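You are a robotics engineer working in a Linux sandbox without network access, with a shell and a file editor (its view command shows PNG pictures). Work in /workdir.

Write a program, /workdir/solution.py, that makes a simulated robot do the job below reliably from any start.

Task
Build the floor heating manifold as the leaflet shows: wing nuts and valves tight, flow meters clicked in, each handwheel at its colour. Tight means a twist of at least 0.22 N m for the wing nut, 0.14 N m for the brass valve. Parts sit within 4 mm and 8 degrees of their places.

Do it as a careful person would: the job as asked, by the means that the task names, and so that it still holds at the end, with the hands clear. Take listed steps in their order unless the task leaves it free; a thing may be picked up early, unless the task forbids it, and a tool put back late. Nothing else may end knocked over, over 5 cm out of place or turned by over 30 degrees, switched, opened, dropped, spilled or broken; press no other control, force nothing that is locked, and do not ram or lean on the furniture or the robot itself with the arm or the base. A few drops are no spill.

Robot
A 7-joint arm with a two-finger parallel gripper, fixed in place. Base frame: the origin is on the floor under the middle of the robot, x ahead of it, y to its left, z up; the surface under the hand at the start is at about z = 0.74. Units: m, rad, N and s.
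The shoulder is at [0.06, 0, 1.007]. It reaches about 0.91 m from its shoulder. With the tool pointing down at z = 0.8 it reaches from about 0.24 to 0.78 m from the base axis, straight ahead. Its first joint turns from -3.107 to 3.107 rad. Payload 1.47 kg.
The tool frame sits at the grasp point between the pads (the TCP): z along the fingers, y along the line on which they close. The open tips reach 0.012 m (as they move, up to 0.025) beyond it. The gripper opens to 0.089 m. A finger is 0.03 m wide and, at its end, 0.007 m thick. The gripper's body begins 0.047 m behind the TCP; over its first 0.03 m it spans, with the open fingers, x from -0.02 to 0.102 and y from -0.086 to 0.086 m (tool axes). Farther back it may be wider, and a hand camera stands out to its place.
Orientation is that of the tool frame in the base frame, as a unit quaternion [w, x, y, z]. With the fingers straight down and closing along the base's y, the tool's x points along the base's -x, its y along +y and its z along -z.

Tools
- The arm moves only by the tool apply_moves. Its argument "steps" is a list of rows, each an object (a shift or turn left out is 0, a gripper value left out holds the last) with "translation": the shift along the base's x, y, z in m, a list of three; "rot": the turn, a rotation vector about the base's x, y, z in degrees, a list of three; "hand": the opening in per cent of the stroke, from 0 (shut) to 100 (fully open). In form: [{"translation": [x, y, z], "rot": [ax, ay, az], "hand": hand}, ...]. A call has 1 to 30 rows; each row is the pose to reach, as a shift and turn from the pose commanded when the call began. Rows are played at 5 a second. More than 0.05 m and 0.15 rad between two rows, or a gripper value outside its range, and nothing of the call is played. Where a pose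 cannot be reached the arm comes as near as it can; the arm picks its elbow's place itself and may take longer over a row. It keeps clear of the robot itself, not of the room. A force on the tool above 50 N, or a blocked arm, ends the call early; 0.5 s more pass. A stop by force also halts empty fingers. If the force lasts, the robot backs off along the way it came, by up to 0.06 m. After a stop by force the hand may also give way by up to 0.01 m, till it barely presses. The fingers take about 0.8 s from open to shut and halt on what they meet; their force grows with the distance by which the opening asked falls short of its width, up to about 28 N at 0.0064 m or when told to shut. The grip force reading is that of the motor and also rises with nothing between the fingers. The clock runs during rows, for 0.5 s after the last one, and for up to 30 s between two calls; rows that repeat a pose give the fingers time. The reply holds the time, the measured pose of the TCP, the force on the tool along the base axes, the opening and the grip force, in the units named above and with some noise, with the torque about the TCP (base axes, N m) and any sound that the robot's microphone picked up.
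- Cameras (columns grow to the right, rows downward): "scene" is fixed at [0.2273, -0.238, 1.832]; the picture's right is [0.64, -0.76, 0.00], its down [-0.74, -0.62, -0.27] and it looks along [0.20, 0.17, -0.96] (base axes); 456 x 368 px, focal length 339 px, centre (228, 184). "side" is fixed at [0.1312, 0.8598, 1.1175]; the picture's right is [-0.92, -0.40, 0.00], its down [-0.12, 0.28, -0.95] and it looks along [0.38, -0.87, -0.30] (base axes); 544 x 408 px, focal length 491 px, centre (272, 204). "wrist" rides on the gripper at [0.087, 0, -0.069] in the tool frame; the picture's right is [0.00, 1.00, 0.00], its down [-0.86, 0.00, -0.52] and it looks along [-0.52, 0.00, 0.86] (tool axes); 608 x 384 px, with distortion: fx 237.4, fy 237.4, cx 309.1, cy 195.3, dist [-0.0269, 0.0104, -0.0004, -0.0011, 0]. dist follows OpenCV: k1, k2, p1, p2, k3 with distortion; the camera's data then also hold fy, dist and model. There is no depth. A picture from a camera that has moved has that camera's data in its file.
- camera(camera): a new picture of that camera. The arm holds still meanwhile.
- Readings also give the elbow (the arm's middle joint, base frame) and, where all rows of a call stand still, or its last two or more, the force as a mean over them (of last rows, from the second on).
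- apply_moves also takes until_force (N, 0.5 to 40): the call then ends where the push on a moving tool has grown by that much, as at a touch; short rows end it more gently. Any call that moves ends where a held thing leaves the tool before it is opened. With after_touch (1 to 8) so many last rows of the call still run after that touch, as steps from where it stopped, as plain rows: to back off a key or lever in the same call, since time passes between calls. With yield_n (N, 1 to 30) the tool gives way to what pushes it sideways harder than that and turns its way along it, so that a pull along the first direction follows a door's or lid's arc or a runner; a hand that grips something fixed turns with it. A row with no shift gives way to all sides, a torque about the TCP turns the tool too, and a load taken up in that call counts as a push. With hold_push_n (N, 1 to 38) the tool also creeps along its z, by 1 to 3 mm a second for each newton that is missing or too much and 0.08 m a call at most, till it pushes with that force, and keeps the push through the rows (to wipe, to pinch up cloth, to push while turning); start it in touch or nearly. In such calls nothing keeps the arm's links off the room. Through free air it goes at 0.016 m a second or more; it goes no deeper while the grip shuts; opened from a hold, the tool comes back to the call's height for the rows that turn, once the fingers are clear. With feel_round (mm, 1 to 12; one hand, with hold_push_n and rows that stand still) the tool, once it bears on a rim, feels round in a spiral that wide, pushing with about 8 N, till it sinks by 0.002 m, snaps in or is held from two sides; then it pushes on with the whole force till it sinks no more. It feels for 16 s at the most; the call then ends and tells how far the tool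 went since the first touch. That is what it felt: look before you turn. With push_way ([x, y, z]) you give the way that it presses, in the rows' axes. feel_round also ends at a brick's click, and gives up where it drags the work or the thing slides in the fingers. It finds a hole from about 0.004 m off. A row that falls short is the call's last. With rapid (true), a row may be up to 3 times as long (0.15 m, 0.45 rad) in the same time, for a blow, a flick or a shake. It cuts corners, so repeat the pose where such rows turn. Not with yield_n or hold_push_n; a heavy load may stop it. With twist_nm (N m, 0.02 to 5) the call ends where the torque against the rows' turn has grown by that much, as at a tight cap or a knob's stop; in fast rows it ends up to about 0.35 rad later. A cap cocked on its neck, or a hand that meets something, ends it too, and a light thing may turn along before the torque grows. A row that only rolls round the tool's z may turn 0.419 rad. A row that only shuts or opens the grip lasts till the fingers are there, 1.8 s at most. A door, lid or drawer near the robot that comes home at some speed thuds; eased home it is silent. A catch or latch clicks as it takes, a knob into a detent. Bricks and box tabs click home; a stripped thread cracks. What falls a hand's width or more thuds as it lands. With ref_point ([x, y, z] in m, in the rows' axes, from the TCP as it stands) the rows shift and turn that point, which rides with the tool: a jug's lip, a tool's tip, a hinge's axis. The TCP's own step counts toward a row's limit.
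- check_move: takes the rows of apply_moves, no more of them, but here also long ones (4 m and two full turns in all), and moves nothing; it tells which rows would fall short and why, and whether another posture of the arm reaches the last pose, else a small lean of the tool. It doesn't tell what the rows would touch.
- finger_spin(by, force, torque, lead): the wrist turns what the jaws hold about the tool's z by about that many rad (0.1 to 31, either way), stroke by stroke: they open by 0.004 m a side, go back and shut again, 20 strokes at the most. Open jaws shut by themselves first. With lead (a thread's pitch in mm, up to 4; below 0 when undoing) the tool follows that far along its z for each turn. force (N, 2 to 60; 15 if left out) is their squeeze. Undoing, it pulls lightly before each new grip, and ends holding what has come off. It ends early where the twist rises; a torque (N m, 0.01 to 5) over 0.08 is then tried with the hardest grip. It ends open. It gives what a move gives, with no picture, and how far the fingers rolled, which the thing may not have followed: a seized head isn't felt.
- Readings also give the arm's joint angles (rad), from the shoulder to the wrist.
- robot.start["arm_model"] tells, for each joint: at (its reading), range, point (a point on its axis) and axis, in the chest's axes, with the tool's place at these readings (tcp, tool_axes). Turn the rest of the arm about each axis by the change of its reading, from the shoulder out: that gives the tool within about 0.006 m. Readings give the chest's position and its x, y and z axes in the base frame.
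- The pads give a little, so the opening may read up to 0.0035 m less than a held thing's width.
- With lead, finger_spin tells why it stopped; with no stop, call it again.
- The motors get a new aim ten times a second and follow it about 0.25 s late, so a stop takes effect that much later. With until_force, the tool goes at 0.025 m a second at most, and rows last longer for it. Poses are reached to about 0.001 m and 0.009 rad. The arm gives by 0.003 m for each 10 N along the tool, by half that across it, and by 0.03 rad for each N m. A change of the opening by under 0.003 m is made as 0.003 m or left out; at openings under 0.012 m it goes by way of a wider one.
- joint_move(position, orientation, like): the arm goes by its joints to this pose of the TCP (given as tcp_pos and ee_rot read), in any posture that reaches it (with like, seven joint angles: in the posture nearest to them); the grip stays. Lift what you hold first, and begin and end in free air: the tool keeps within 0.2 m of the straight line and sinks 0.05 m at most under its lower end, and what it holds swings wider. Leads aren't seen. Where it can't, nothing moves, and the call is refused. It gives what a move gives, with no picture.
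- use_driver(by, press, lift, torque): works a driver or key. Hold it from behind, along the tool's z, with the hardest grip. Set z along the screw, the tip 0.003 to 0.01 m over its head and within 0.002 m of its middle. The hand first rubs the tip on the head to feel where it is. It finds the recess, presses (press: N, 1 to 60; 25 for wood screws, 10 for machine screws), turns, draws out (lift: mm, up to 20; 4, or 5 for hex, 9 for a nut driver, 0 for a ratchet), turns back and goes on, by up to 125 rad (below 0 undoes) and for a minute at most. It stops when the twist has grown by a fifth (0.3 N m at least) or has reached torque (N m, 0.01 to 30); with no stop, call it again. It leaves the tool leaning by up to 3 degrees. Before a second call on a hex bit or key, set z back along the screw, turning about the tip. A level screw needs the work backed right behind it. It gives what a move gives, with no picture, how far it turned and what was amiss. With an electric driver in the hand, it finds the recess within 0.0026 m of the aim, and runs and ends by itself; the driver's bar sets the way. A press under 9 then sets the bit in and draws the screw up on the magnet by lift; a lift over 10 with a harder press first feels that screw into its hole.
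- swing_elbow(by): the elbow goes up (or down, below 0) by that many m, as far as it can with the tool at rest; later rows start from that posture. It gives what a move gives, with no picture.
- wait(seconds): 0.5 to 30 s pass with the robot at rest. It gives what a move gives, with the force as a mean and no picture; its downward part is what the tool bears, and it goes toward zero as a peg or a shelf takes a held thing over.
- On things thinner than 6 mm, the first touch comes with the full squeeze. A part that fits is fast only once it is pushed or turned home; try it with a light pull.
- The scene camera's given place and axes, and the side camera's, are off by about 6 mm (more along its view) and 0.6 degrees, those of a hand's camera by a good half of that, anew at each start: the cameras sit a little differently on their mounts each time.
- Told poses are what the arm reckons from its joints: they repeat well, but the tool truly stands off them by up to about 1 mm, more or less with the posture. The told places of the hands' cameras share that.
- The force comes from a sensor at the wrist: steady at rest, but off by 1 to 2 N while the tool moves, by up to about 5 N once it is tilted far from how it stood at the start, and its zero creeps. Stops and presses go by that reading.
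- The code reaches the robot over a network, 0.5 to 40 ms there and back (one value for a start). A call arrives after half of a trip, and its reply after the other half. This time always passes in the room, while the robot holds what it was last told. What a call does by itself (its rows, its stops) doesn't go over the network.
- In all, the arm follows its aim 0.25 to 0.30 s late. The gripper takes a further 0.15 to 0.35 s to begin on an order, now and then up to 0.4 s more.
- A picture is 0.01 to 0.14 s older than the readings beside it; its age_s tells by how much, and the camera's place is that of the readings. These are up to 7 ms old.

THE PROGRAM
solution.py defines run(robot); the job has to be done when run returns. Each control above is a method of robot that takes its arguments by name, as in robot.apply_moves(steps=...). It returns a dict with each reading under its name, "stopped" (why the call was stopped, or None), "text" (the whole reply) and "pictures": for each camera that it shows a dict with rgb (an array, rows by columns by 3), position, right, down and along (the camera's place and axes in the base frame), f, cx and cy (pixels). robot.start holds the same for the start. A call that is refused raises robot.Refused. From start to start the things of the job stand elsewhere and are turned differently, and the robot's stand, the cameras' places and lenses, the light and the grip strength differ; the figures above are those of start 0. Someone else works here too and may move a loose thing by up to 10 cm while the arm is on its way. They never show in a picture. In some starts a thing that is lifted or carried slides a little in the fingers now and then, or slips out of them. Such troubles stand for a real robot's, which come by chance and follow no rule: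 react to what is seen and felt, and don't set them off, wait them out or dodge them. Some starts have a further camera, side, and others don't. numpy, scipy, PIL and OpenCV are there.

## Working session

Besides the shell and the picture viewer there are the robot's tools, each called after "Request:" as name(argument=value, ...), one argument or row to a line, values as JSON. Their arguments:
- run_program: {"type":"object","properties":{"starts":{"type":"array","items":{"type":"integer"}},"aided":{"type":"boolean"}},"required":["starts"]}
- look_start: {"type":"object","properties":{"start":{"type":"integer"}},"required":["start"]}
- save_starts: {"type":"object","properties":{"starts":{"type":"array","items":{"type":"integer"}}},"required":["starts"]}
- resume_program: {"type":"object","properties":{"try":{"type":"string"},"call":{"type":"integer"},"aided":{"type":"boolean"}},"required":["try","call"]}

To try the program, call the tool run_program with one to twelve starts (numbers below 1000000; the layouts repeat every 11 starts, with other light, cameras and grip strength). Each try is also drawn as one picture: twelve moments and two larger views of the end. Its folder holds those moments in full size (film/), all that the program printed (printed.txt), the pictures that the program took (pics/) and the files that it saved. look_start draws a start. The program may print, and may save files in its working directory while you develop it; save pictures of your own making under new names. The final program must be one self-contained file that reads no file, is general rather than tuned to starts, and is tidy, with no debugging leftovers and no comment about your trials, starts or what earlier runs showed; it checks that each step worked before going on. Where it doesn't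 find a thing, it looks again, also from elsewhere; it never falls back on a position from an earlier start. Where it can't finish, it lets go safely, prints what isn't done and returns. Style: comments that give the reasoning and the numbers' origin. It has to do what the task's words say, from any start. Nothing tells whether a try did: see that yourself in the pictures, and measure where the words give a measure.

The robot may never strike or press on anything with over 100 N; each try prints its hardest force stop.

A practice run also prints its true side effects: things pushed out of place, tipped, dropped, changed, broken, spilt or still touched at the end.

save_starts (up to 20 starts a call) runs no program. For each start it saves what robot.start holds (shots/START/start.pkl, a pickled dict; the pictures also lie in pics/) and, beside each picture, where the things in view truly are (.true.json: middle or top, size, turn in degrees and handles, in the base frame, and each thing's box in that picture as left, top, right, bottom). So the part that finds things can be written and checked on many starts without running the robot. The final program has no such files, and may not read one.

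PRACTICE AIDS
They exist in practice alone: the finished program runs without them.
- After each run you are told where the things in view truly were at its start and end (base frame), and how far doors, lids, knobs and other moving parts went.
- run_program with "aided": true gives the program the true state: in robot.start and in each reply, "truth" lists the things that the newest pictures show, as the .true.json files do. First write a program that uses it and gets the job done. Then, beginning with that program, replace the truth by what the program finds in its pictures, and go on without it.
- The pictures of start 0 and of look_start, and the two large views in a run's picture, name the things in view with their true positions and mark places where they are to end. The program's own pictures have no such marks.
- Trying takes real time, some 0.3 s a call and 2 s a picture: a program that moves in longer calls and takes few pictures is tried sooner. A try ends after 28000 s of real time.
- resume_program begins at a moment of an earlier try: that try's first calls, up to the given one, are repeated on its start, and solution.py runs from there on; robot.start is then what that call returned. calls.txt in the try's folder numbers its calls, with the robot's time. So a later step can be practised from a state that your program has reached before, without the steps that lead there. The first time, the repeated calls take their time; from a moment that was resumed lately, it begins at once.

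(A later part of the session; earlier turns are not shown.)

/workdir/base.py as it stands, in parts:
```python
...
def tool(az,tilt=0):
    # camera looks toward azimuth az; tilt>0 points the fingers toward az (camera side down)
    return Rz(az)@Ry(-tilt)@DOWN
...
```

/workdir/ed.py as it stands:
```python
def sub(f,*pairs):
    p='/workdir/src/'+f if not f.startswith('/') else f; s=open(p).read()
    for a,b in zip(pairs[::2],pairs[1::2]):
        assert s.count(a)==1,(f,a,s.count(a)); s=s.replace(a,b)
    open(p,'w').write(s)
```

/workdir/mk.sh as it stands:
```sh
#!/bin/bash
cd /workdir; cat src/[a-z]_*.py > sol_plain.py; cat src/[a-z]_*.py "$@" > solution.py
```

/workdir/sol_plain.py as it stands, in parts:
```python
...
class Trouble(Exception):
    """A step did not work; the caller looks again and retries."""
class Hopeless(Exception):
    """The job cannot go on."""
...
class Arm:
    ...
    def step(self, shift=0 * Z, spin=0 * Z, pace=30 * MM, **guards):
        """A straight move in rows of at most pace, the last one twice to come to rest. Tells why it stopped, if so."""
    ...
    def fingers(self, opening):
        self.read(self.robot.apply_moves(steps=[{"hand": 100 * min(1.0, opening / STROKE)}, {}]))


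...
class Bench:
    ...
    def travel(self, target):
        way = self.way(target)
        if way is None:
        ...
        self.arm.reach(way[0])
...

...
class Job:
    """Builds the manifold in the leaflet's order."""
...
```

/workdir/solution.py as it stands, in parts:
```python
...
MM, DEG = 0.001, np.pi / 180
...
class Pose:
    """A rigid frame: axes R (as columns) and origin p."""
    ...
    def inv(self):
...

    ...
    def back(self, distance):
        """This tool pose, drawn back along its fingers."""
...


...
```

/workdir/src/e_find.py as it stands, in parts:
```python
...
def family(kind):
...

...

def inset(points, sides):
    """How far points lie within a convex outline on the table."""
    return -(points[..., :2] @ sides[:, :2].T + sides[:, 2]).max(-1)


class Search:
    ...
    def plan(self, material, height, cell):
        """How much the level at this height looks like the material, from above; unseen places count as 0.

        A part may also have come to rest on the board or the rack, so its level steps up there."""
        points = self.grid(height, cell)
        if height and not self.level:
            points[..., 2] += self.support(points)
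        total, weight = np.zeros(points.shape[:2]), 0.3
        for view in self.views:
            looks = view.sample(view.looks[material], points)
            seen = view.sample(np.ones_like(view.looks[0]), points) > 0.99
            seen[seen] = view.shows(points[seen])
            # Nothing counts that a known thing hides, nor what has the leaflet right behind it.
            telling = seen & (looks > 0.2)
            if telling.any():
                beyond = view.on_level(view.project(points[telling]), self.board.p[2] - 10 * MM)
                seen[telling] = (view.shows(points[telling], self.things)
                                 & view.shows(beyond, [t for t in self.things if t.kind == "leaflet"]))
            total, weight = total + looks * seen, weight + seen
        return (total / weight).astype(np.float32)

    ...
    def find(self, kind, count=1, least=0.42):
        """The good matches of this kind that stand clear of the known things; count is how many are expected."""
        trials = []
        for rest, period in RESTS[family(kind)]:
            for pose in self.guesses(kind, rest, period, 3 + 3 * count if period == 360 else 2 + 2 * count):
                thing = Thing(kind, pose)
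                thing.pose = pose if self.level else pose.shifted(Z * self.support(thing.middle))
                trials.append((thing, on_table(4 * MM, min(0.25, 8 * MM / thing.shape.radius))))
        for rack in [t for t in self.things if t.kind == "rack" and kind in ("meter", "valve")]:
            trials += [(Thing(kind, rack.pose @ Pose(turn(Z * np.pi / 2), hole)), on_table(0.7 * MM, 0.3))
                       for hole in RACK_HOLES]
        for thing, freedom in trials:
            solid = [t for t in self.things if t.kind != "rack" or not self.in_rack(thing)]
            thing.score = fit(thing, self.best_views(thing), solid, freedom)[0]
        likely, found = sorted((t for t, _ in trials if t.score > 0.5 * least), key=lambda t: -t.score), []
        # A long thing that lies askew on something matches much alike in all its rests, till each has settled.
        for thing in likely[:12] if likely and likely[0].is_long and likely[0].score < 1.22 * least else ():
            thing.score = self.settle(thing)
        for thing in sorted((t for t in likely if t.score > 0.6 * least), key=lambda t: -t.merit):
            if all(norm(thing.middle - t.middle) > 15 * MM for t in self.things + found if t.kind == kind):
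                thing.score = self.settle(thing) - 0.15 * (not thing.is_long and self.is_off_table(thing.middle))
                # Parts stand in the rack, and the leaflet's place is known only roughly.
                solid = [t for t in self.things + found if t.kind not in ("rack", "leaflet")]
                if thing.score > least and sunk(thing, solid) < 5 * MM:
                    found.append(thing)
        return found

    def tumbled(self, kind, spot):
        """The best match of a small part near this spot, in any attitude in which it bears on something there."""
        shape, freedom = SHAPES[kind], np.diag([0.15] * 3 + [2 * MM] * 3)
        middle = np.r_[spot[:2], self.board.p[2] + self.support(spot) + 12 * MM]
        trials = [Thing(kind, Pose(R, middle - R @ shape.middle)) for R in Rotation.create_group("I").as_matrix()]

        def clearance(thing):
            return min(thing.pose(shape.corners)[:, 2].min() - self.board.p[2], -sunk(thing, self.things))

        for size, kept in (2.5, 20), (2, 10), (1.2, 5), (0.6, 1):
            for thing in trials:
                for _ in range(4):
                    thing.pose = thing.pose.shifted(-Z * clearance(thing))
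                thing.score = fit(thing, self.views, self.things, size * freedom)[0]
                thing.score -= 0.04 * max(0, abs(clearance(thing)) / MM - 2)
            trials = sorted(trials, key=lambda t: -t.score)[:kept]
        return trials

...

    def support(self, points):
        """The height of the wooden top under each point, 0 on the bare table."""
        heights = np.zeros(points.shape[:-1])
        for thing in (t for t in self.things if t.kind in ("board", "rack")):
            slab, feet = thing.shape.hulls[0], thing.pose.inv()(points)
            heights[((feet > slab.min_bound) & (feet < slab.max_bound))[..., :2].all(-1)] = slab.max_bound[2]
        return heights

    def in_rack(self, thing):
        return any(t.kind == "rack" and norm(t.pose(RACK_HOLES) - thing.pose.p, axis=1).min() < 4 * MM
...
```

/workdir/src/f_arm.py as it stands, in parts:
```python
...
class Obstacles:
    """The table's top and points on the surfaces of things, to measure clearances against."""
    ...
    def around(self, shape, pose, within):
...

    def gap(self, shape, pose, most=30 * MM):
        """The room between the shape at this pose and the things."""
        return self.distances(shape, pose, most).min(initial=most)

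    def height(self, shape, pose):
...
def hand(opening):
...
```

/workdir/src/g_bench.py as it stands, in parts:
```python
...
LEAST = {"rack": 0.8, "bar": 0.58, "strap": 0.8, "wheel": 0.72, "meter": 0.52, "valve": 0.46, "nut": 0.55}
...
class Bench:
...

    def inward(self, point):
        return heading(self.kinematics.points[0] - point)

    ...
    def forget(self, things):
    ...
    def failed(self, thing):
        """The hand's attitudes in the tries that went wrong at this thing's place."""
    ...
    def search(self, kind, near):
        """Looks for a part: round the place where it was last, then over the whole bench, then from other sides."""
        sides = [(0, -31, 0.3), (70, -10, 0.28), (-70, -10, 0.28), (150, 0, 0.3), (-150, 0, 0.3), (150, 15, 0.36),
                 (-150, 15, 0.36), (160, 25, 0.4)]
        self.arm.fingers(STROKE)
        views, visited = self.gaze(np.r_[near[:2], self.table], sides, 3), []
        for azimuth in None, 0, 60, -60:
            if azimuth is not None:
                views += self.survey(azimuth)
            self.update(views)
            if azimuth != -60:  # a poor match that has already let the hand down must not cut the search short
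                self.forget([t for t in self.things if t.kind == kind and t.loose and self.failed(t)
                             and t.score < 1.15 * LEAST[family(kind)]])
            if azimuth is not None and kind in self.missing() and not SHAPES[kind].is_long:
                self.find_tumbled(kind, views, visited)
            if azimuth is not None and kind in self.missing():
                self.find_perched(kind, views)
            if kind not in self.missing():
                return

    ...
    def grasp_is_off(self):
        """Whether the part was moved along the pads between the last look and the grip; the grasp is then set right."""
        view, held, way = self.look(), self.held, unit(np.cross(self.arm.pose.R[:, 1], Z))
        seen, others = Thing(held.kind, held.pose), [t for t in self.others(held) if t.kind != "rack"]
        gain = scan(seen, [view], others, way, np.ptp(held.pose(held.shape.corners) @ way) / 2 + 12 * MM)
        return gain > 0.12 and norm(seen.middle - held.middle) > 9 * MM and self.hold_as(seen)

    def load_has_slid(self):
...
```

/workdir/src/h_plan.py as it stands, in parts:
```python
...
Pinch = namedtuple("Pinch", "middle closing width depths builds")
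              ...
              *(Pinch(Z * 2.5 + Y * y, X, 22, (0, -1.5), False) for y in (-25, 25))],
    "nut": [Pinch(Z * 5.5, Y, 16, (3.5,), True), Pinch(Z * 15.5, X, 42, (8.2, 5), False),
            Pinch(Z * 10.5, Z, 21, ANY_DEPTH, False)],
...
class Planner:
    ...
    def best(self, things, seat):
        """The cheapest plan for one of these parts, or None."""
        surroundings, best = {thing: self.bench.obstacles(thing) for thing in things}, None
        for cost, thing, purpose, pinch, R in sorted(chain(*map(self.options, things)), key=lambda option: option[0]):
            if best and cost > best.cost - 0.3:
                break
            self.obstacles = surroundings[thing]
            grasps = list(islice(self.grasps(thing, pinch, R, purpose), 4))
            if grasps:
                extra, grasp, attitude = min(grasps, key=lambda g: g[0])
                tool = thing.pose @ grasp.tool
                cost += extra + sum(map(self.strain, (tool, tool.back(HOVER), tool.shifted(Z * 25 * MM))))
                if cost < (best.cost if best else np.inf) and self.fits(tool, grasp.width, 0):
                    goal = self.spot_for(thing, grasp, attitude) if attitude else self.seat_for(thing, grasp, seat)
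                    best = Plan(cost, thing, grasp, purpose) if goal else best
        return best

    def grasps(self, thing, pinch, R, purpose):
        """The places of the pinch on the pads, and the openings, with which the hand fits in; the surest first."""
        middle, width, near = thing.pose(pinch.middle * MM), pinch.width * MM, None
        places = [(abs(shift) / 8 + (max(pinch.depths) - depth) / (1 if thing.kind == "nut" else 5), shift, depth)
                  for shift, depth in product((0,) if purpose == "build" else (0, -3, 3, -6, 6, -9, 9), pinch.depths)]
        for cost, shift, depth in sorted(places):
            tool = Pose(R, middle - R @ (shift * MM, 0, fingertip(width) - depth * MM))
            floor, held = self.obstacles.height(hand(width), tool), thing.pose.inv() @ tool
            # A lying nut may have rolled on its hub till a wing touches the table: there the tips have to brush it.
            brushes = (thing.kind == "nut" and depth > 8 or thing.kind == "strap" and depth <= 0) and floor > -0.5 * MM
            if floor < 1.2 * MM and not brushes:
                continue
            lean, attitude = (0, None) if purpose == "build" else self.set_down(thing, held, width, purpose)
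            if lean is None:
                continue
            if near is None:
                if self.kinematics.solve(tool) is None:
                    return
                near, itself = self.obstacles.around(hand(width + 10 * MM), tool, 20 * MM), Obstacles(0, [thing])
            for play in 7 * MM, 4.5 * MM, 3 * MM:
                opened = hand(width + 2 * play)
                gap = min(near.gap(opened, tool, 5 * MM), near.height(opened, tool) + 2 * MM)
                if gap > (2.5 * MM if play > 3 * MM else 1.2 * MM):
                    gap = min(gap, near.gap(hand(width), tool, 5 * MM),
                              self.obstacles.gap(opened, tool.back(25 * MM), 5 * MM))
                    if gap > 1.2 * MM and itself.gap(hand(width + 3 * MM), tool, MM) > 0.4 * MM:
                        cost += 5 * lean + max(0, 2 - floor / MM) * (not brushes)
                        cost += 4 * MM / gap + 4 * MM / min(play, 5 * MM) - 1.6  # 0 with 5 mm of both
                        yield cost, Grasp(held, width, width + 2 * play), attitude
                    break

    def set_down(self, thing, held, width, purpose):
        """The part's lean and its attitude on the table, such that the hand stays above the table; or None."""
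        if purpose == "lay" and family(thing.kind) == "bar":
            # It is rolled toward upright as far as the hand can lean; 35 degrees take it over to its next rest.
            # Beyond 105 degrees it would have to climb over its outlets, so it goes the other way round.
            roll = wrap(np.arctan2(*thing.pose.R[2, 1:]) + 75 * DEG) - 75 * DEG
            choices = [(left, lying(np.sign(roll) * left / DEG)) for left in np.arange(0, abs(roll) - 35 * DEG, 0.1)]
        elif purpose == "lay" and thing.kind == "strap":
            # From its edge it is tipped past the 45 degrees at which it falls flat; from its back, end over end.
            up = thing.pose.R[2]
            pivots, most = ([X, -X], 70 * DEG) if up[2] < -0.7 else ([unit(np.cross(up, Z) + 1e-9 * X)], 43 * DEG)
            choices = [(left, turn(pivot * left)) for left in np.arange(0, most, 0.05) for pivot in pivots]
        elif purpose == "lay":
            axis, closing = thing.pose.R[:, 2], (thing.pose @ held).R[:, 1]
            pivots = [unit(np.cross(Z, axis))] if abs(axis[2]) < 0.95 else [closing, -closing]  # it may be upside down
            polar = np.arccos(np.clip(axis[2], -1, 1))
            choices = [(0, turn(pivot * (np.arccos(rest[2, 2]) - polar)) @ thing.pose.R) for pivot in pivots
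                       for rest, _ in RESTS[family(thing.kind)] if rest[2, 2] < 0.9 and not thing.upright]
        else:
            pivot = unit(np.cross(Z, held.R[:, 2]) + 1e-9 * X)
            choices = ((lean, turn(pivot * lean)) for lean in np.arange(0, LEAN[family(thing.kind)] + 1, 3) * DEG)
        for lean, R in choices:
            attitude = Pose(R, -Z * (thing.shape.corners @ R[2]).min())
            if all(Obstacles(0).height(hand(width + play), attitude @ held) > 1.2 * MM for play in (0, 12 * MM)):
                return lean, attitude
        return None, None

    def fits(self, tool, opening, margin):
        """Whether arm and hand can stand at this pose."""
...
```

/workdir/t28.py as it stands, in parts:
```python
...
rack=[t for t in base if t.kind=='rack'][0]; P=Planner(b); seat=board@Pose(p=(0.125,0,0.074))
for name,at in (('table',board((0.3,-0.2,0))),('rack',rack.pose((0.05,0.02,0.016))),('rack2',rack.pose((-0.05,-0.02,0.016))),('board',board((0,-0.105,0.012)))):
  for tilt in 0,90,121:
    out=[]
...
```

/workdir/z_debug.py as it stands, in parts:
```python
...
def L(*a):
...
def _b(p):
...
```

```bash
cd /workdir; cat > /tmp/e1.py <<'E'
import sys; sys.path.insert(0,'/workdir')
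from ed import sub
sub('e_find.py','''    def support(self, points):
        """The height of the wooden top under each point, 0 on the bare table."""
        heights = np.zeros(points.shape[:-1])
        for thing in (t for t in self.things if t.kind in ("board", "rack")):
            slab, feet = thing.shape.hulls[0], thing.pose.inv()(points)
            heights[((feet > slab.min_bound) & (feet < slab.max_bound))[..., :2].all(-1)] = slab.max_bound[2]
        return heights

''','','''def inset(points, sides):''','''def support(points, things):
    """The height of the wooden top under each point, 0 on the bare table."""
    heights = np.zeros(points.shape[:-1])
    for thing in (t for t in things if t.kind in ("board", "rack")):
        slab, feet = thing.shape.hulls[0], thing.pose.inv()(points)
        heights[((feet > slab.min_bound) & (feet < slab.max_bound))[..., :2].all(-1)] = slab.max_bound[2]
    return heights


def inset(points, sides):''','self.support(points)','support(points, self.things)','self.support(thing.middle)','support(thing.middle, self.things)','self.support(spot)','support(spot, self.things)')
sub('f_arm.py','''    def gap(self, shape, pose, most=30 * MM):''','''    def above(self, level):
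        return Obstacles(level, points=self.points[self.points[:, 2] > level + 0.5 * MM])

    def gap(self, shape, pose, most=30 * MM):''')
sub('g_bench.py','''    def inward(self, point):''','''    def footing(self, thing):
        """The height of what a part lies on: the table, or the top of the board or the rack."""
        top = self.table + support(thing.middle, self.things)
        return top if thing.pose(thing.shape.corners)[:, 2].min() > top - 3 * MM else self.table

    def inward(self, point):''','''                self.forget([t for t in self.things if t.kind == kind and t.loose and self.failed(t)
                             and t.score < 1.15 * LEAST[family(kind)]])''','''                self.forget([t for t in self.things if t.kind == kind and t.loose
                             and t.score < LEAST[family(kind)] + 0.06 * len(self.failed(t))])''',
'''        """Whether the part was moved along the pads between the last look and the grip; the grasp is then set right."""
''','''        """Whether the part was moved along the pads between the last look and the grip; the grasp is then set right.

        Steel beside a half hidden part can fool this, so it is not asked again where an earlier try has failed."""
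        if len(self.failed(self.held)) > 1:
            return False
''')
sub('h_plan.py','Pinch(Z * 15.5, X, 42, (8.2, 5), False)','Pinch(Z * 15.5, X, 42, (8.2, 5, 4, 3), False)',
'''self.fits(tool, grasp.width, 0):''','''self.fits(tool, grasp.width, -MM):''',
'''        middle, width, near = thing.pose(pinch.middle * MM), pinch.width * MM, None
''','''        middle, width, near = thing.pose(pinch.middle * MM), pinch.width * MM, None
        obstacles = self.obstacles.above(self.bench.footing(thing))
''','''            floor, held = self.obstacles.height(hand(width), tool), thing.pose.inv() @ tool
            # A lying nut may have rolled on its hub till a wing touches the table: there the tips have to brush it.
            brushes = (thing.kind == "nut" and depth > 8 or thing.kind == "strap" and depth <= 0) and floor > -0.5 * MM
            if floor < 1.2 * MM and not brushes:
''','''            floor, held = obstacles.height(hand(width), tool), thing.pose.inv() @ tool
            # A lying nut may have rolled or tipped till a wing touches the table: there the tips have to brush it.
            brushes = thing.kind == "nut" and pinch.width == 42 or thing.kind == "strap" and depth <= 0
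            if floor < (-0.5 * MM if brushes else 1.2 * MM):
''','near, itself = self.obstacles.around(','near, itself = obstacles.around(','''                    gap = min(gap, near.gap(hand(width), tool, 5 * MM),
                              self.obstacles.gap(opened, tool.back(25 * MM), 5 * MM))
''','''                    gap = min(gap, near.gap(hand(width), tool, 5 * MM),
                              obstacles.gap(opened, tool.back(25 * MM), 5 * MM))
''','''        for lean, R in choices:
            attitude = Pose(R, -Z * (thing.shape.corners @ R[2]).min())
            if all(Obstacles(0).height(hand(width + play), attitude @ held) > 1.2 * MM for play in (0, 12 * MM)):''',
'''        least = -2 * MM if (purpose, thing.kind) == ("lay", "nut") else 1.2 * MM  # a lying nut can drop that little
        for lean, R in choices:
            attitude = Pose(R, -Z * (thing.shape.corners @ R[2]).min())
            if all(Obstacles(0).height(hand(width + play), attitude @ held) > least for play in (0, 12 * MM)):''')
E
python /tmp/e1.py; ./mk.sh; awk 'length>120' solution.py; sed -i 's/for tilt in 0,90,121:/for tilt in 0,90,112,121:/' t28.py; OMP_NUM_THREADS=1 python t28.py
```

```text
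table 0 build w16 h2.0 t0 | build w16 h2.0 t0 | build w16 h2.0 t0 | build w16 h2.0 t0 | build w16 h2.0 t0 | build w16 h2.0 t0
table 90 stand w42 h-0.2 t0 | stand w42 h-0.2 t0 | stand w42 h-0.2 t0 | stand w42 h-0.2 t0 | stand w42 h-0.2 t0 | stand w42 h-0.2 t0
table 112 lay w42 h0.7 t0 | lay w42 h0.7 t0 | lay w42 h0.7 t0 | lay w42 h0.7 t0 | lay w42 h0.7 t0 | lay w42 h0.7 t0/workdir/t28.py:20: RuntimeWarning: invalid value encountered in arccos
  out.append('-' if p is None else '%s w%d h%.1f t%d'%(p.purpose,p.grasp.width*1000,(Obstacles(at[2]).height(hand(p.grasp.width),n.pose@p.grasp.tool))*1000,np.arccos(-(n.pose@p.grasp.tool).R[2,2])/DEG))
Traceback (most recent call last):
  File "/workdir/t28.py", line 20, in <module>
    out.append('-' if p is None else '%s w%d h%.1f t%d'%(p.purpose,p.grasp.width*1000,(Obstacles(at[2]).height(hand(p.grasp.width),n.pose@p.grasp.tool))*1000,np.arccos(-(n.pose@p.grasp.tool).R[2,2])/DEG))
                                     ~~~~~~~~~~~~~~~~~~^~~~~~~~~~~~~~~~~~~~~~~~~~~~~~~~~~~~~~~~~~~~~~~~~~~~~~~~~~~~~~~~~~~~~~~~~~~~~~~~~~~~~~~~~~~~~~~~~~~~~~~~~~~~~~~~~~~~~~~~~~~~~~~~~~~~~~~~~~~~~~~~~~~~
ValueError: cannot convert float NaN to integer
```

```bash
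cd /workdir; sed -i 's/np.arccos(-(n.pose@p.grasp.tool).R\[2,2\])/np.arccos(min(1,-(n.pose@p.grasp.tool).R[2,2]))/' t28.py; OMP_NUM_THREADS=1 python t28.py
cat > z_rack.py <<'E'

# ---- practice only: the nuts are dropped on the rack and on the board; stop after them
_pickR, _installR, _R = Job.pick, Job.install, {'n': 0, 'armed': False}
def _pick(s, plan, seat):
    p = _pickR(s, plan, seat); b = s.bench
    if p and _R['armed'] and p.thing.kind == 'nut' and p.thing.pose.p[2] < b.table + 12 * MM:
        _R['n'] += 1; _R['armed'] = _R['n'] < 2
        rack = [t for t in b.things if t.kind == 'rack'][0]
        at = rack.pose((0.027, 0.003, 0.016)) if _R['n'] == 1 else b.board((0.0, -0.1, 0.012))
        b.travel(Pose(s.arm.pose.R, at + Z * (0.05 if _R['n'] == 1 else 0.075)))
        s.arm.step(-Z * 0.02, pace=2 * MM, until_force=3)
        s.arm.fingers(s.arm.opening + 6 * MM); s.arm.step(Z * 0.06); s.arm.fingers(0)
        L('INJECT', _b(at)); raise Trouble('injected')
    return p
def _install(s, kind, *a):
    if kind == 'meter': raise Hopeless('end of test')
    _R['armed'] = kind == 'nut' and _R['n'] < 2
    return _installR(s, kind, *a)
Job.pick, Job.install = _pick, _install
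E
./mk.sh z_debug.py z_rack.py
```

```text
table 0 build w16 h2.0 t0 | build w16 h2.0 t0 | build w16 h2.0 t0 | build w16 h2.0 t0 | build w16 h2.0 t0 | build w16 h2.0 t0
table 90 stand w42 h-0.2 t0 | stand w42 h-0.2 t0 | stand w42 h-0.2 t0 | stand w42 h-0.2 t0 | stand w42 h-0.2 t0 | stand w42 h-0.2 t0
table 112 lay w42 h0.7 t0 | lay w42 h0.7 t0 | lay w42 h0.7 t0 | lay w42 h0.7 t0 | lay w42 h0.7 t0 | lay w42 h0.7 t0
table 121 lay w42 h-0.5 t0 | lay w42 h-0.5 t0 | lay w42 h-0.5 t0 | lay w42 h-0.5 t0 | lay w42 h-0.5 t0 | lay w42 h-0.5 t0
rack 0 build w16 h2.0 t0 | build w16 h2.0 t0 | build w16 h2.0 t0 | build w16 h2.0 t0 | build w16 h2.0 t0 | build w16 h2.0 t0
rack 90 stand w42 h1.7 t4 | stand w42 h-0.2 t0 | stand w42 h-0.2 t0 | stand w42 h-0.2 t0 | stand w42 h0.5 t10 | stand w42 h-0.2 t0
rack 112 lay w42 h-0.2 t9 | lay w42 h0.7 t0 | lay w42 h0.7 t0 | lay w42 h0.7 t0 | lay w42 h0.7 t0 | lay w42 h0.7 t0
rack 121 lay w42 h-0.5 t0 | lay w42 h-0.5 t0 | lay w42 h-0.5 t0 | lay w42 h-0.5 t0 | lay w42 h0.5 t0 | lay w42 h-0.5 t0
rack2 0 - | stand w42 h7.3 t0 | x | - | stand w42 h7.3 t0 | x
rack2 90 - | x | x | x | x | x
rack2 112 - | x | x | x | x | x
rack2 121 - | x | x | x | x | x
board 0 - | stand w16 h2.0 t0 | stand w42 h3.8 t10 | - | stand w16 h2.0 t0 | stand w42 h3.8 t10
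board 90 - | lay w21 h3.0 t0 | lay w42 h-0.1 t10 | - | lay w21 h3.0 t0 | stand w42 h-0.2 t0
board 112 - | - | - | - | - | lay w42 h0.7 t0
board 121 - | - | - | - | - | lay w42 h-0.5 t0
```

Request:
run_program(
  starts=[219,216,213,215],
)

```text
start 219: the program ran to its end; ended at 690 s after 423 calls; force stops 0; side effects: none; picture: runs/053_start219/film.png
truly, at the start (base frame, m): blue return bar middle [0.17, 0.548, 0.762], turned -143.0 degrees; red supply bar middle [0.061, 0.702, 0.762], turned 22.0 degrees; clamp strap middle [0.169, 0.343, 0.747], turned -153.0 degrees; clamp strap middle [0.303, 0.174, 0.747], turned 15.0 degrees; yellow handwheel middle [0.498, 0.046, 0.751], turned -119.0 degrees; green handwheel middle [0.434, 0.221, 0.751], turned -141.0 degrees; orange handwheel middle [0.591, -0.045, 0.751], turned -119.0 degrees; purple handwheel middle [0.516, 0.158, 0.751], turned -35.0 degrees; wing nut middle [0.474, 0.109, 0.748], turned -38.0 degrees; wing nut middle [0.406, 0.081, 0.748], turned -27.0 degrees; brass valve middle [0.525, 0.245, 0.768], turned -43.0 degrees; flow meter middle [0.561, 0.403, 0.752], turned -88.0 degrees; brass valve middle [0.564, 0.208, 0.768], turned -43.0 degrees; flow meter middle [0.655, 0.265, 0.752], turned 7.0 degrees; brass valve middle [0.603, 0.171, 0.768], turned -43.0 degrees; flow meter middle [0.762, 0.253, 0.752], turned 109.0 degrees
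truly, at the end (base frame, m): blue return bar middle [0.296, 0.365, 0.794], turned -45.0 degrees; red supply bar middle [0.371, 0.439, 0.794], turned -45.0 degrees; clamp strap middle [0.255, 0.488, 0.807], turned 135.0 degrees; clamp strap middle [0.432, 0.311, 0.807], turned -45.0 degrees; yellow handwheel middle [0.498, 0.046, 0.751], turned -119.0 degrees; green handwheel middle [0.434, 0.221, 0.751], turned -141.0 degrees; orange handwheel middle [0.591, -0.045, 0.751], turned -119.0 degrees; purple handwheel middle [0.516, 0.158, 0.751], turned -35.0 degrees; wing nut middle [0.255, 0.488, 0.825], turned -19.0 degrees; wing nut middle [0.431, 0.311, 0.825], turned -56.0 degrees; brass valve middle [0.525, 0.245, 0.768], turned -43.0 degrees; flow meter middle [0.561, 0.403, 0.752], turned -88.0 degrees; brass valve middle [0.564, 0.208, 0.768], turned -43.0 degrees; flow meter middle [0.655, 0.265, 0.752], turned 7.0 degrees; brass valve middle [0.603, 0.171, 0.768], turned -43.0 degrees; flow meter middle [0.762, 0.253, 0.752], turned 109.0 degrees
Giving up: end of test.
Not built in: 1 x yellow wheel, 1 x green wheel, 1 x orange wheel, 1 x purple wheel, 4 x meter, 4 x valve.
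end t=690 calls 421 cpu 97

start 216: the program ran to its end; ended at 1502 s after 738 calls; force stops 0; side effects: none; picture: runs/053_start216/film.png
truly, at the start (base frame, m): blue return bar middle [0.135, 0.572, 0.762], turned 45.0 degrees; red supply bar middle [0.056, 0.636, 0.762], turned -133.0 degrees; clamp strap middle [0.114, 0.342, 0.747], turned -144.0 degrees; clamp strap middle [0.328, 0.218, 0.747], turned -129.0 degrees; yellow handwheel middle [0.511, 0.065, 0.751], turned -164.0 degrees; green handwheel middle [0.441, 0.219, 0.751], turned -6.0 degrees; orange handwheel middle [0.564, -0.038, 0.751], turned -5.0 degrees; purple handwheel middle [0.425, 0.145, 0.751], turned 88.0 degrees; wing nut middle [0.413, 0.061, 0.748], turned -145.0 degrees; wing nut middle [0.517, 0.001, 0.748], turned -130.0 degrees; brass valve middle [0.474, 0.265, 0.752], turned -45.0 degrees; flow meter middle [0.614, 0.36, 0.752], turned -122.0 degrees; brass valve middle [0.568, 0.21, 0.768], turned -45.0 degrees; flow meter middle [0.7, 0.356, 0.752], turned -127.0 degrees; brass valve middle [0.606, 0.172, 0.768], turned -45.0 degrees; flow meter middle [0.693, 0.272, 0.752], turned -63.0 degrees
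truly, at the end (base frame, m): blue return bar middle [0.298, 0.363, 0.794], turned -45.0 degrees; red supply bar middle [0.37, 0.438, 0.794], turned -45.0 degrees; clamp strap middle [0.254, 0.487, 0.807], turned 135.0 degrees; clamp strap middle [0.432, 0.31, 0.807], turned 136.0 degrees; yellow handwheel middle [0.511, 0.065, 0.751], turned -164.0 degrees; green handwheel middle [0.441, 0.219, 0.751], turned -6.0 degrees; orange handwheel middle [0.564, -0.038, 0.751], turned -5.0 degrees; purple handwheel middle [0.425, 0.145, 0.751], turned 88.0 degrees; wing nut middle [0.594, 0.256, 0.761], turned -171.0 degrees; wing nut middle [0.255, 0.488, 0.825], turned 146.0 degrees; brass valve middle [0.474, 0.265, 0.752], turned -45.0 degrees; flow meter middle [0.614, 0.36, 0.752], turned -122.0 degrees; brass valve middle [0.566, 0.215, 0.768], turned -45.0 degrees; flow meter middle [0.7, 0.356, 0.752], turned -127.0 degrees; brass valve middle [0.603, 0.177, 0.768], turned -44.0 degrees; flow meter middle [0.693, 0.272, 0.752], turned -63.0 degrees
Giving up: a nut could not be built in.
Not built in: 1 x yellow wheel, 1 x green wheel, 1 x orange wheel, 1 x purple wheel, 4 x meter, 4 x valve, 1 x nut.
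end t=1502 calls 738 cpu 519

start 213: the program ran to its end; ended at 777 s after 465 calls; force stops 1, the hardest at 53 N; side effects: none; picture: runs/053_start213/film.png
truly, at the start (base frame, m): blue return bar middle [0.261, 0.505, 0.762], turned 38.0 degrees; red supply bar middle [0.185, 0.618, 0.762], turned -125.0 degrees; clamp strap middle [0.186, 0.295, 0.747], turned 53.0 degrees; clamp strap middle [0.321, 0.159, 0.747], turned -118.0 degrees; yellow handwheel middle [0.55, 0.024, 0.751], turned -50.0 degrees; green handwheel middle [0.493, 0.14, 0.751], turned 89.0 degrees; orange handwheel middle [0.58, -0.072, 0.751], turned 15.0 degrees; purple handwheel middle [0.532, 0.078, 0.751], turned -47.0 degrees; wing nut middle [0.485, 0.036, 0.748], turned 59.0 degrees; wing nut middle [0.529, -0.035, 0.748], turned 76.0 degrees; brass valve middle [0.573, 0.154, 0.751], turned 47.0 degrees; flow meter middle [0.619, 0.361, 0.752], turned 153.0 degrees; brass valve middle [0.636, 0.09, 0.751], turned -154.0 degrees; flow meter middle [0.681, 0.182, 0.777], turned -45.0 degrees; brass valve middle [0.664, 0.048, 0.751], turned 2.0 degrees; flow meter middle [0.719, 0.144, 0.777], turned -45.0 degrees
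truly, at the end (base frame, m): blue return bar middle [0.368, 0.295, 0.794], turned -45.0 degrees; red supply bar middle [0.441, 0.368, 0.794], turned -45.0 degrees; clamp strap middle [0.503, 0.241, 0.807], turned -45.0 degrees; clamp strap middle [0.325, 0.417, 0.807], turned -45.0 degrees; yellow handwheel middle [0.55, 0.024, 0.751], turned -50.0 degrees; green handwheel middle [0.493, 0.14, 0.751], turned 89.0 degrees; orange handwheel middle [0.58, -0.072, 0.751], turned 15.0 degrees; purple handwheel middle [0.532, 0.078, 0.751], turned -47.0 degrees; wing nut middle [0.325, 0.417, 0.825], turned -97.0 degrees; wing nut middle [0.502, 0.24, 0.825], turned 110.0 degrees; brass valve middle [0.573, 0.154, 0.751], turned 47.0 degrees; flow meter middle [0.619, 0.361, 0.752], turned 153.0 degrees; brass valve middle [0.636, 0.09, 0.751], turned -154.0 degrees; flow meter middle [0.681, 0.182, 0.777], turned -45.0 degrees; brass valve middle [0.664, 0.048, 0.751], turned 2.0 degrees; flow meter middle [0.719, 0.144, 0.777], turned -46.0 degrees
Giving up: end of test.
Not built in: 1 x yellow wheel, 1 x green wheel, 1 x orange wheel, 1 x purple wheel, 4 x meter, 4 x valve.
end t=777 calls 464 cpu 111

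start 215: the program ran to its end; ended at 785 s after 451 calls; force stops 0; side effects: none; picture: runs/053_start215/film.png
truly, at the start (base frame, m): blue return bar middle [0.229, 0.619, 0.762], turned 44.0 degrees; red supply bar middle [0.083, 0.652, 0.762], turned 44.0 degrees; clamp strap middle [0.163, 0.371, 0.747], turned -157.0 degrees; clamp strap middle [0.338, 0.21, 0.747], turned -143.0 degrees; yellow handwheel middle [0.516, -0.012, 0.751], turned 92.0 degrees; green handwheel middle [0.438, 0.141, 0.751], turned -75.0 degrees; orange handwheel middle [0.558, 0.068, 0.751], turned -142.0 degrees; purple handwheel middle [0.532, 0.156, 0.751], turned -59.0 degrees; wing nut middle [0.333, 0.108, 0.748], turned -170.0 degrees; wing nut middle [0.464, 0.065, 0.748], turned 91.0 degrees; brass valve middle [0.497, 0.194, 0.751], turned 135.0 degrees; flow meter middle [0.555, 0.417, 0.752], turned -113.0 degrees; brass valve middle [0.603, 0.175, 0.768], turned -45.0 degrees; flow meter middle [0.646, 0.217, 0.777], turned -45.0 degrees; brass valve middle [0.602, 0.106, 0.751], turned 171.0 degrees; flow meter middle [0.646, 0.301, 0.752], turned -124.0 degrees
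truly, at the end (base frame, m): blue return bar middle [0.332, 0.33, 0.794], turned -45.0 degrees; red supply bar middle [0.405, 0.404, 0.794], turned -45.0 degrees; clamp strap middle [0.291, 0.453, 0.807], turned 135.0 degrees; clamp strap middle [0.468, 0.276, 0.807], turned -45.0 degrees; yellow handwheel middle [0.516, -0.012, 0.751], turned 92.0 degrees; green handwheel middle [0.438, 0.141, 0.751], turned -75.0 degrees; orange handwheel middle [0.558, 0.068, 0.751], turned -142.0 degrees; purple handwheel middle [0.532, 0.156, 0.751], turned -59.0 degrees; wing nut middle [0.467, 0.276, 0.825], turned -75.0 degrees; wing nut middle [0.29, 0.453, 0.825], turned -45.0 degrees; brass valve middle [0.497, 0.194, 0.751], turned 135.0 degrees; flow meter middle [0.555, 0.417, 0.752], turned -113.0 degrees; brass valve middle [0.603, 0.175, 0.768], turned -45.0 degrees; flow meter middle [0.646, 0.217, 0.777], turned -45.0 degrees; brass valve middle [0.602, 0.106, 0.751], turned 171.0 degrees; flow meter middle [0.646, 0.301, 0.752], turned -124.0 degrees
Giving up: end of test.
Not built in: 1 x yellow wheel, 1 x green wheel, 1 x orange wheel, 1 x purple wheel, 4 x meter, 4 x valve.
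end t=784 calls 451 cpu 119
```

```bash
cd /workdir; cat > lg2.sh <<'E'
grep -v "^  #" runs/$1/log.txt | awk '/install DONE strap/{n++} n>=2' | sed -E 's/; [a-z ]*(wheel|rack|meter|valve)[^;]*//g; s/ \([0-9.]+s\)//' | grep -v "^load_has.*False\|^grasp_is_off False" | cut -c1-150
E
bash lg2.sh 053_start216 | head -${N:-62}; echo; bash lg2.sh 053_start219 | grep -v "^confirm\|^update" | tail -n +5 | head -24
```

```text
install DONE strap [125.3 -1.0 66.0] tilt 0 t=230
best nut [288.5 -190.2 8.0] tilt 90 cost 13.2 w 42.0 open 56.0 stand
confirm nut [289.1 -190.1 8.0] tilt 90 True score 0.99 seen 1.00
best nut [289.1 -190.1 8.0] tilt 90 cost 13.2 w 42.0 open 56.0 stand
INJECT [346.9 58.0 16.0]
TROUBLE nut: injected; looking again
update missing {}; nut [404.6 -158.7 8.0] tilt 90 0.93; nut [349.1 57.7 22.2] tilt 118 0.85
best nut [404.6 -158.7 8.0] tilt 90 cost 13.4 w 42.0 open 56.0 stand
confirm nut [404.8 -158.3 8.0] tilt 90 True score 1.00 seen 1.00
best nut [404.8 -158.3 8.0] tilt 90 cost 13.3 w 42.0 open 56.0 stand
INJECT [0.0 -100.0 12.0]
TROUBLE nut: injected; looking again
update missing {}; nut [349.1 57.7 22.2] tilt 118 0.85; nut [21.4 -98.9 22.5] tilt 0 0.69
best nut [21.4 -98.9 22.5] tilt 0 cost 11.0 w 16.0 open 30.0 stand
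confirm nut [21.0 -98.8 22.5] tilt 0 True score 0.49 seen 0.50
best nut [21.0 -98.8 22.5] tilt 0 cost 11.1 w 16.0 open 30.0 stand
grasp_is_off True 0.39
TROUBLE nut: it is not in the fingers as it should be; looking again
update missing {}; nut [351.0 58.2 22.2] tilt 118 0.85; nut [21.6 -99.1 22.5] tilt 0 0.67
best nut [21.6 -99.1 22.5] tilt 0 cost 12.9 w 16.0 open 30.0 stand
confirm nut [21.2 -100.2 22.5] tilt 0 True score 0.46 seen 0.53
best nut [21.2 -100.2 22.5] tilt 0 cost 12.9 w 16.0 open 30.0 stand
resting_place [500.0 -60.0 0.0] tilt 0
best nut [499.5 -59.6 10.5] tilt 0 cost 0.3 w 16.0 open 30.0 build
confirm nut [499.2 -59.9 10.5] tilt 0 True score 0.74 seen 1.00
best nut [499.2 -59.9 10.5] tilt 0 cost 0.3 w 16.0 open 30.0 build
install DONE nut [-125.0 0.0 84.5] tilt 0 t=546
best None
update missing {}; nut [309.5 62.7 22.8] tilt 119 0.83
best None
update missing {'nut': 1}
update missing {}; nut [150.3 284.2 15.4] tilt 38 0.59
best None
best None
TROUBLE nut: none is in reach; looking again
update missing {'nut': 1}
update missing {'nut': 1}
tumbled nut at [277.5 72.5 10.5] -> nut [282.6 74.3 26.6] tilt 8 0.33
update missing {'nut': 1}
tumbled nut at [280.0 195.0 10.5] -> nut [281.2 210.0 27.8] tilt 67 0.24
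update missing {'nut': 1}
tumbled nut at [-482.5 -105.0 10.5] -> nut [-480.4 -106.2 16.7] tilt 77 0.01
tumbled nut at [-505.0 -20.0 10.5] -> nut [-512.3 -17.3 18.1] tilt 94 0.05
best None
best None
TROUBLE nut: none is in reach; looking again
update missing {'nut': 1}
update missing {'nut': 1}
tumbled nut at [277.5 65.0 8.0] -> nut [282.1 74.0 27.0] tilt 11 0.35
update missing {'nut': 1}
tumbled nut at [282.5 192.5 10.5] -> nut [284.0 198.2 22.9] tilt 138 0.25
update missing {'nut': 1}
best None
best None
TROUBLE nut: none is in reach; looking again
update missing {'nut': 1}
update missing {'nut': 1}
tumbled nut at [277.5 72.5 10.5] -> nut [279.1 69.0 29.6] tilt 58 0.33
update missing {'nut': 1}
update missing {}; nut [145.0 334.8 10.5] tilt 0 0.64
best None
best None

TROUBLE nut: injected; looking again
best nut [297.4 -113.7 8.0] tilt 90 cost 13.4 w 42.0 open 56.0 stand
best nut [297.9 -113.2 8.0] tilt 90 cost 13.4 w 42.0 open 56.0 stand
TROUBLE nut: there is no clear way; looking again
resting_place [550.0 -60.0 2.5] tilt 18
   REFUSED joint_move it found no way there; nothing moved
best nut [549.3 -65.0 10.5] tilt 0 cost 0.2 w 16.0 open 30.0 build
best nut [548.7 -65.5 10.5] tilt 0 cost 0.2 w 16.0 open 30.0 build
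install DONE nut [-125.0 0.0 84.5] tilt 0 t=442
best nut [342.3 63.4 23.2] tilt 120 cost 25.3 w 42.0 open 56.0 lay
TROUBLE nut: it is not where it was; looking again
best nut [341.7 63.4 22.8] tilt 119 cost 25.0 w 42.0 open 56.0 lay
best nut [342.3 63.3 22.8] tilt 119 cost 25.0 w 42.0 open 56.0 lay
resting_place [425.0 -85.0 8.0] tilt 90
best nut [432.8 -90.8 8.0] tilt 90 cost 13.2 w 42.0 open 56.0 stand
best nut [432.2 -93.1 8.0] tilt 90 cost 13.1 w 42.0 open 56.0 stand
resting_place [550.0 -60.0 2.5] tilt 18
   REFUSED joint_move it found no way there; nothing moved
best nut [549.9 -60.4 10.5] tilt 0 cost 0.2 w 16.0 open 30.0 build
best nut [549.9 -59.5 10.5] tilt 0 cost 0.2 w 16.0 open 30.0 build
install DONE nut [125.0 0.0 84.5] tilt 0 t=678
measure red bar [-7.1 47.4 54.0] tilt 0 yaw -0.01 score 0.75
PRINT Giving up: end of test.
PRINT Not built in: 1 x yellow wheel, 1 x green wheel, 1 x orange wheel, 1 x purple wheel, 4 x meter, 4 x valve.
```

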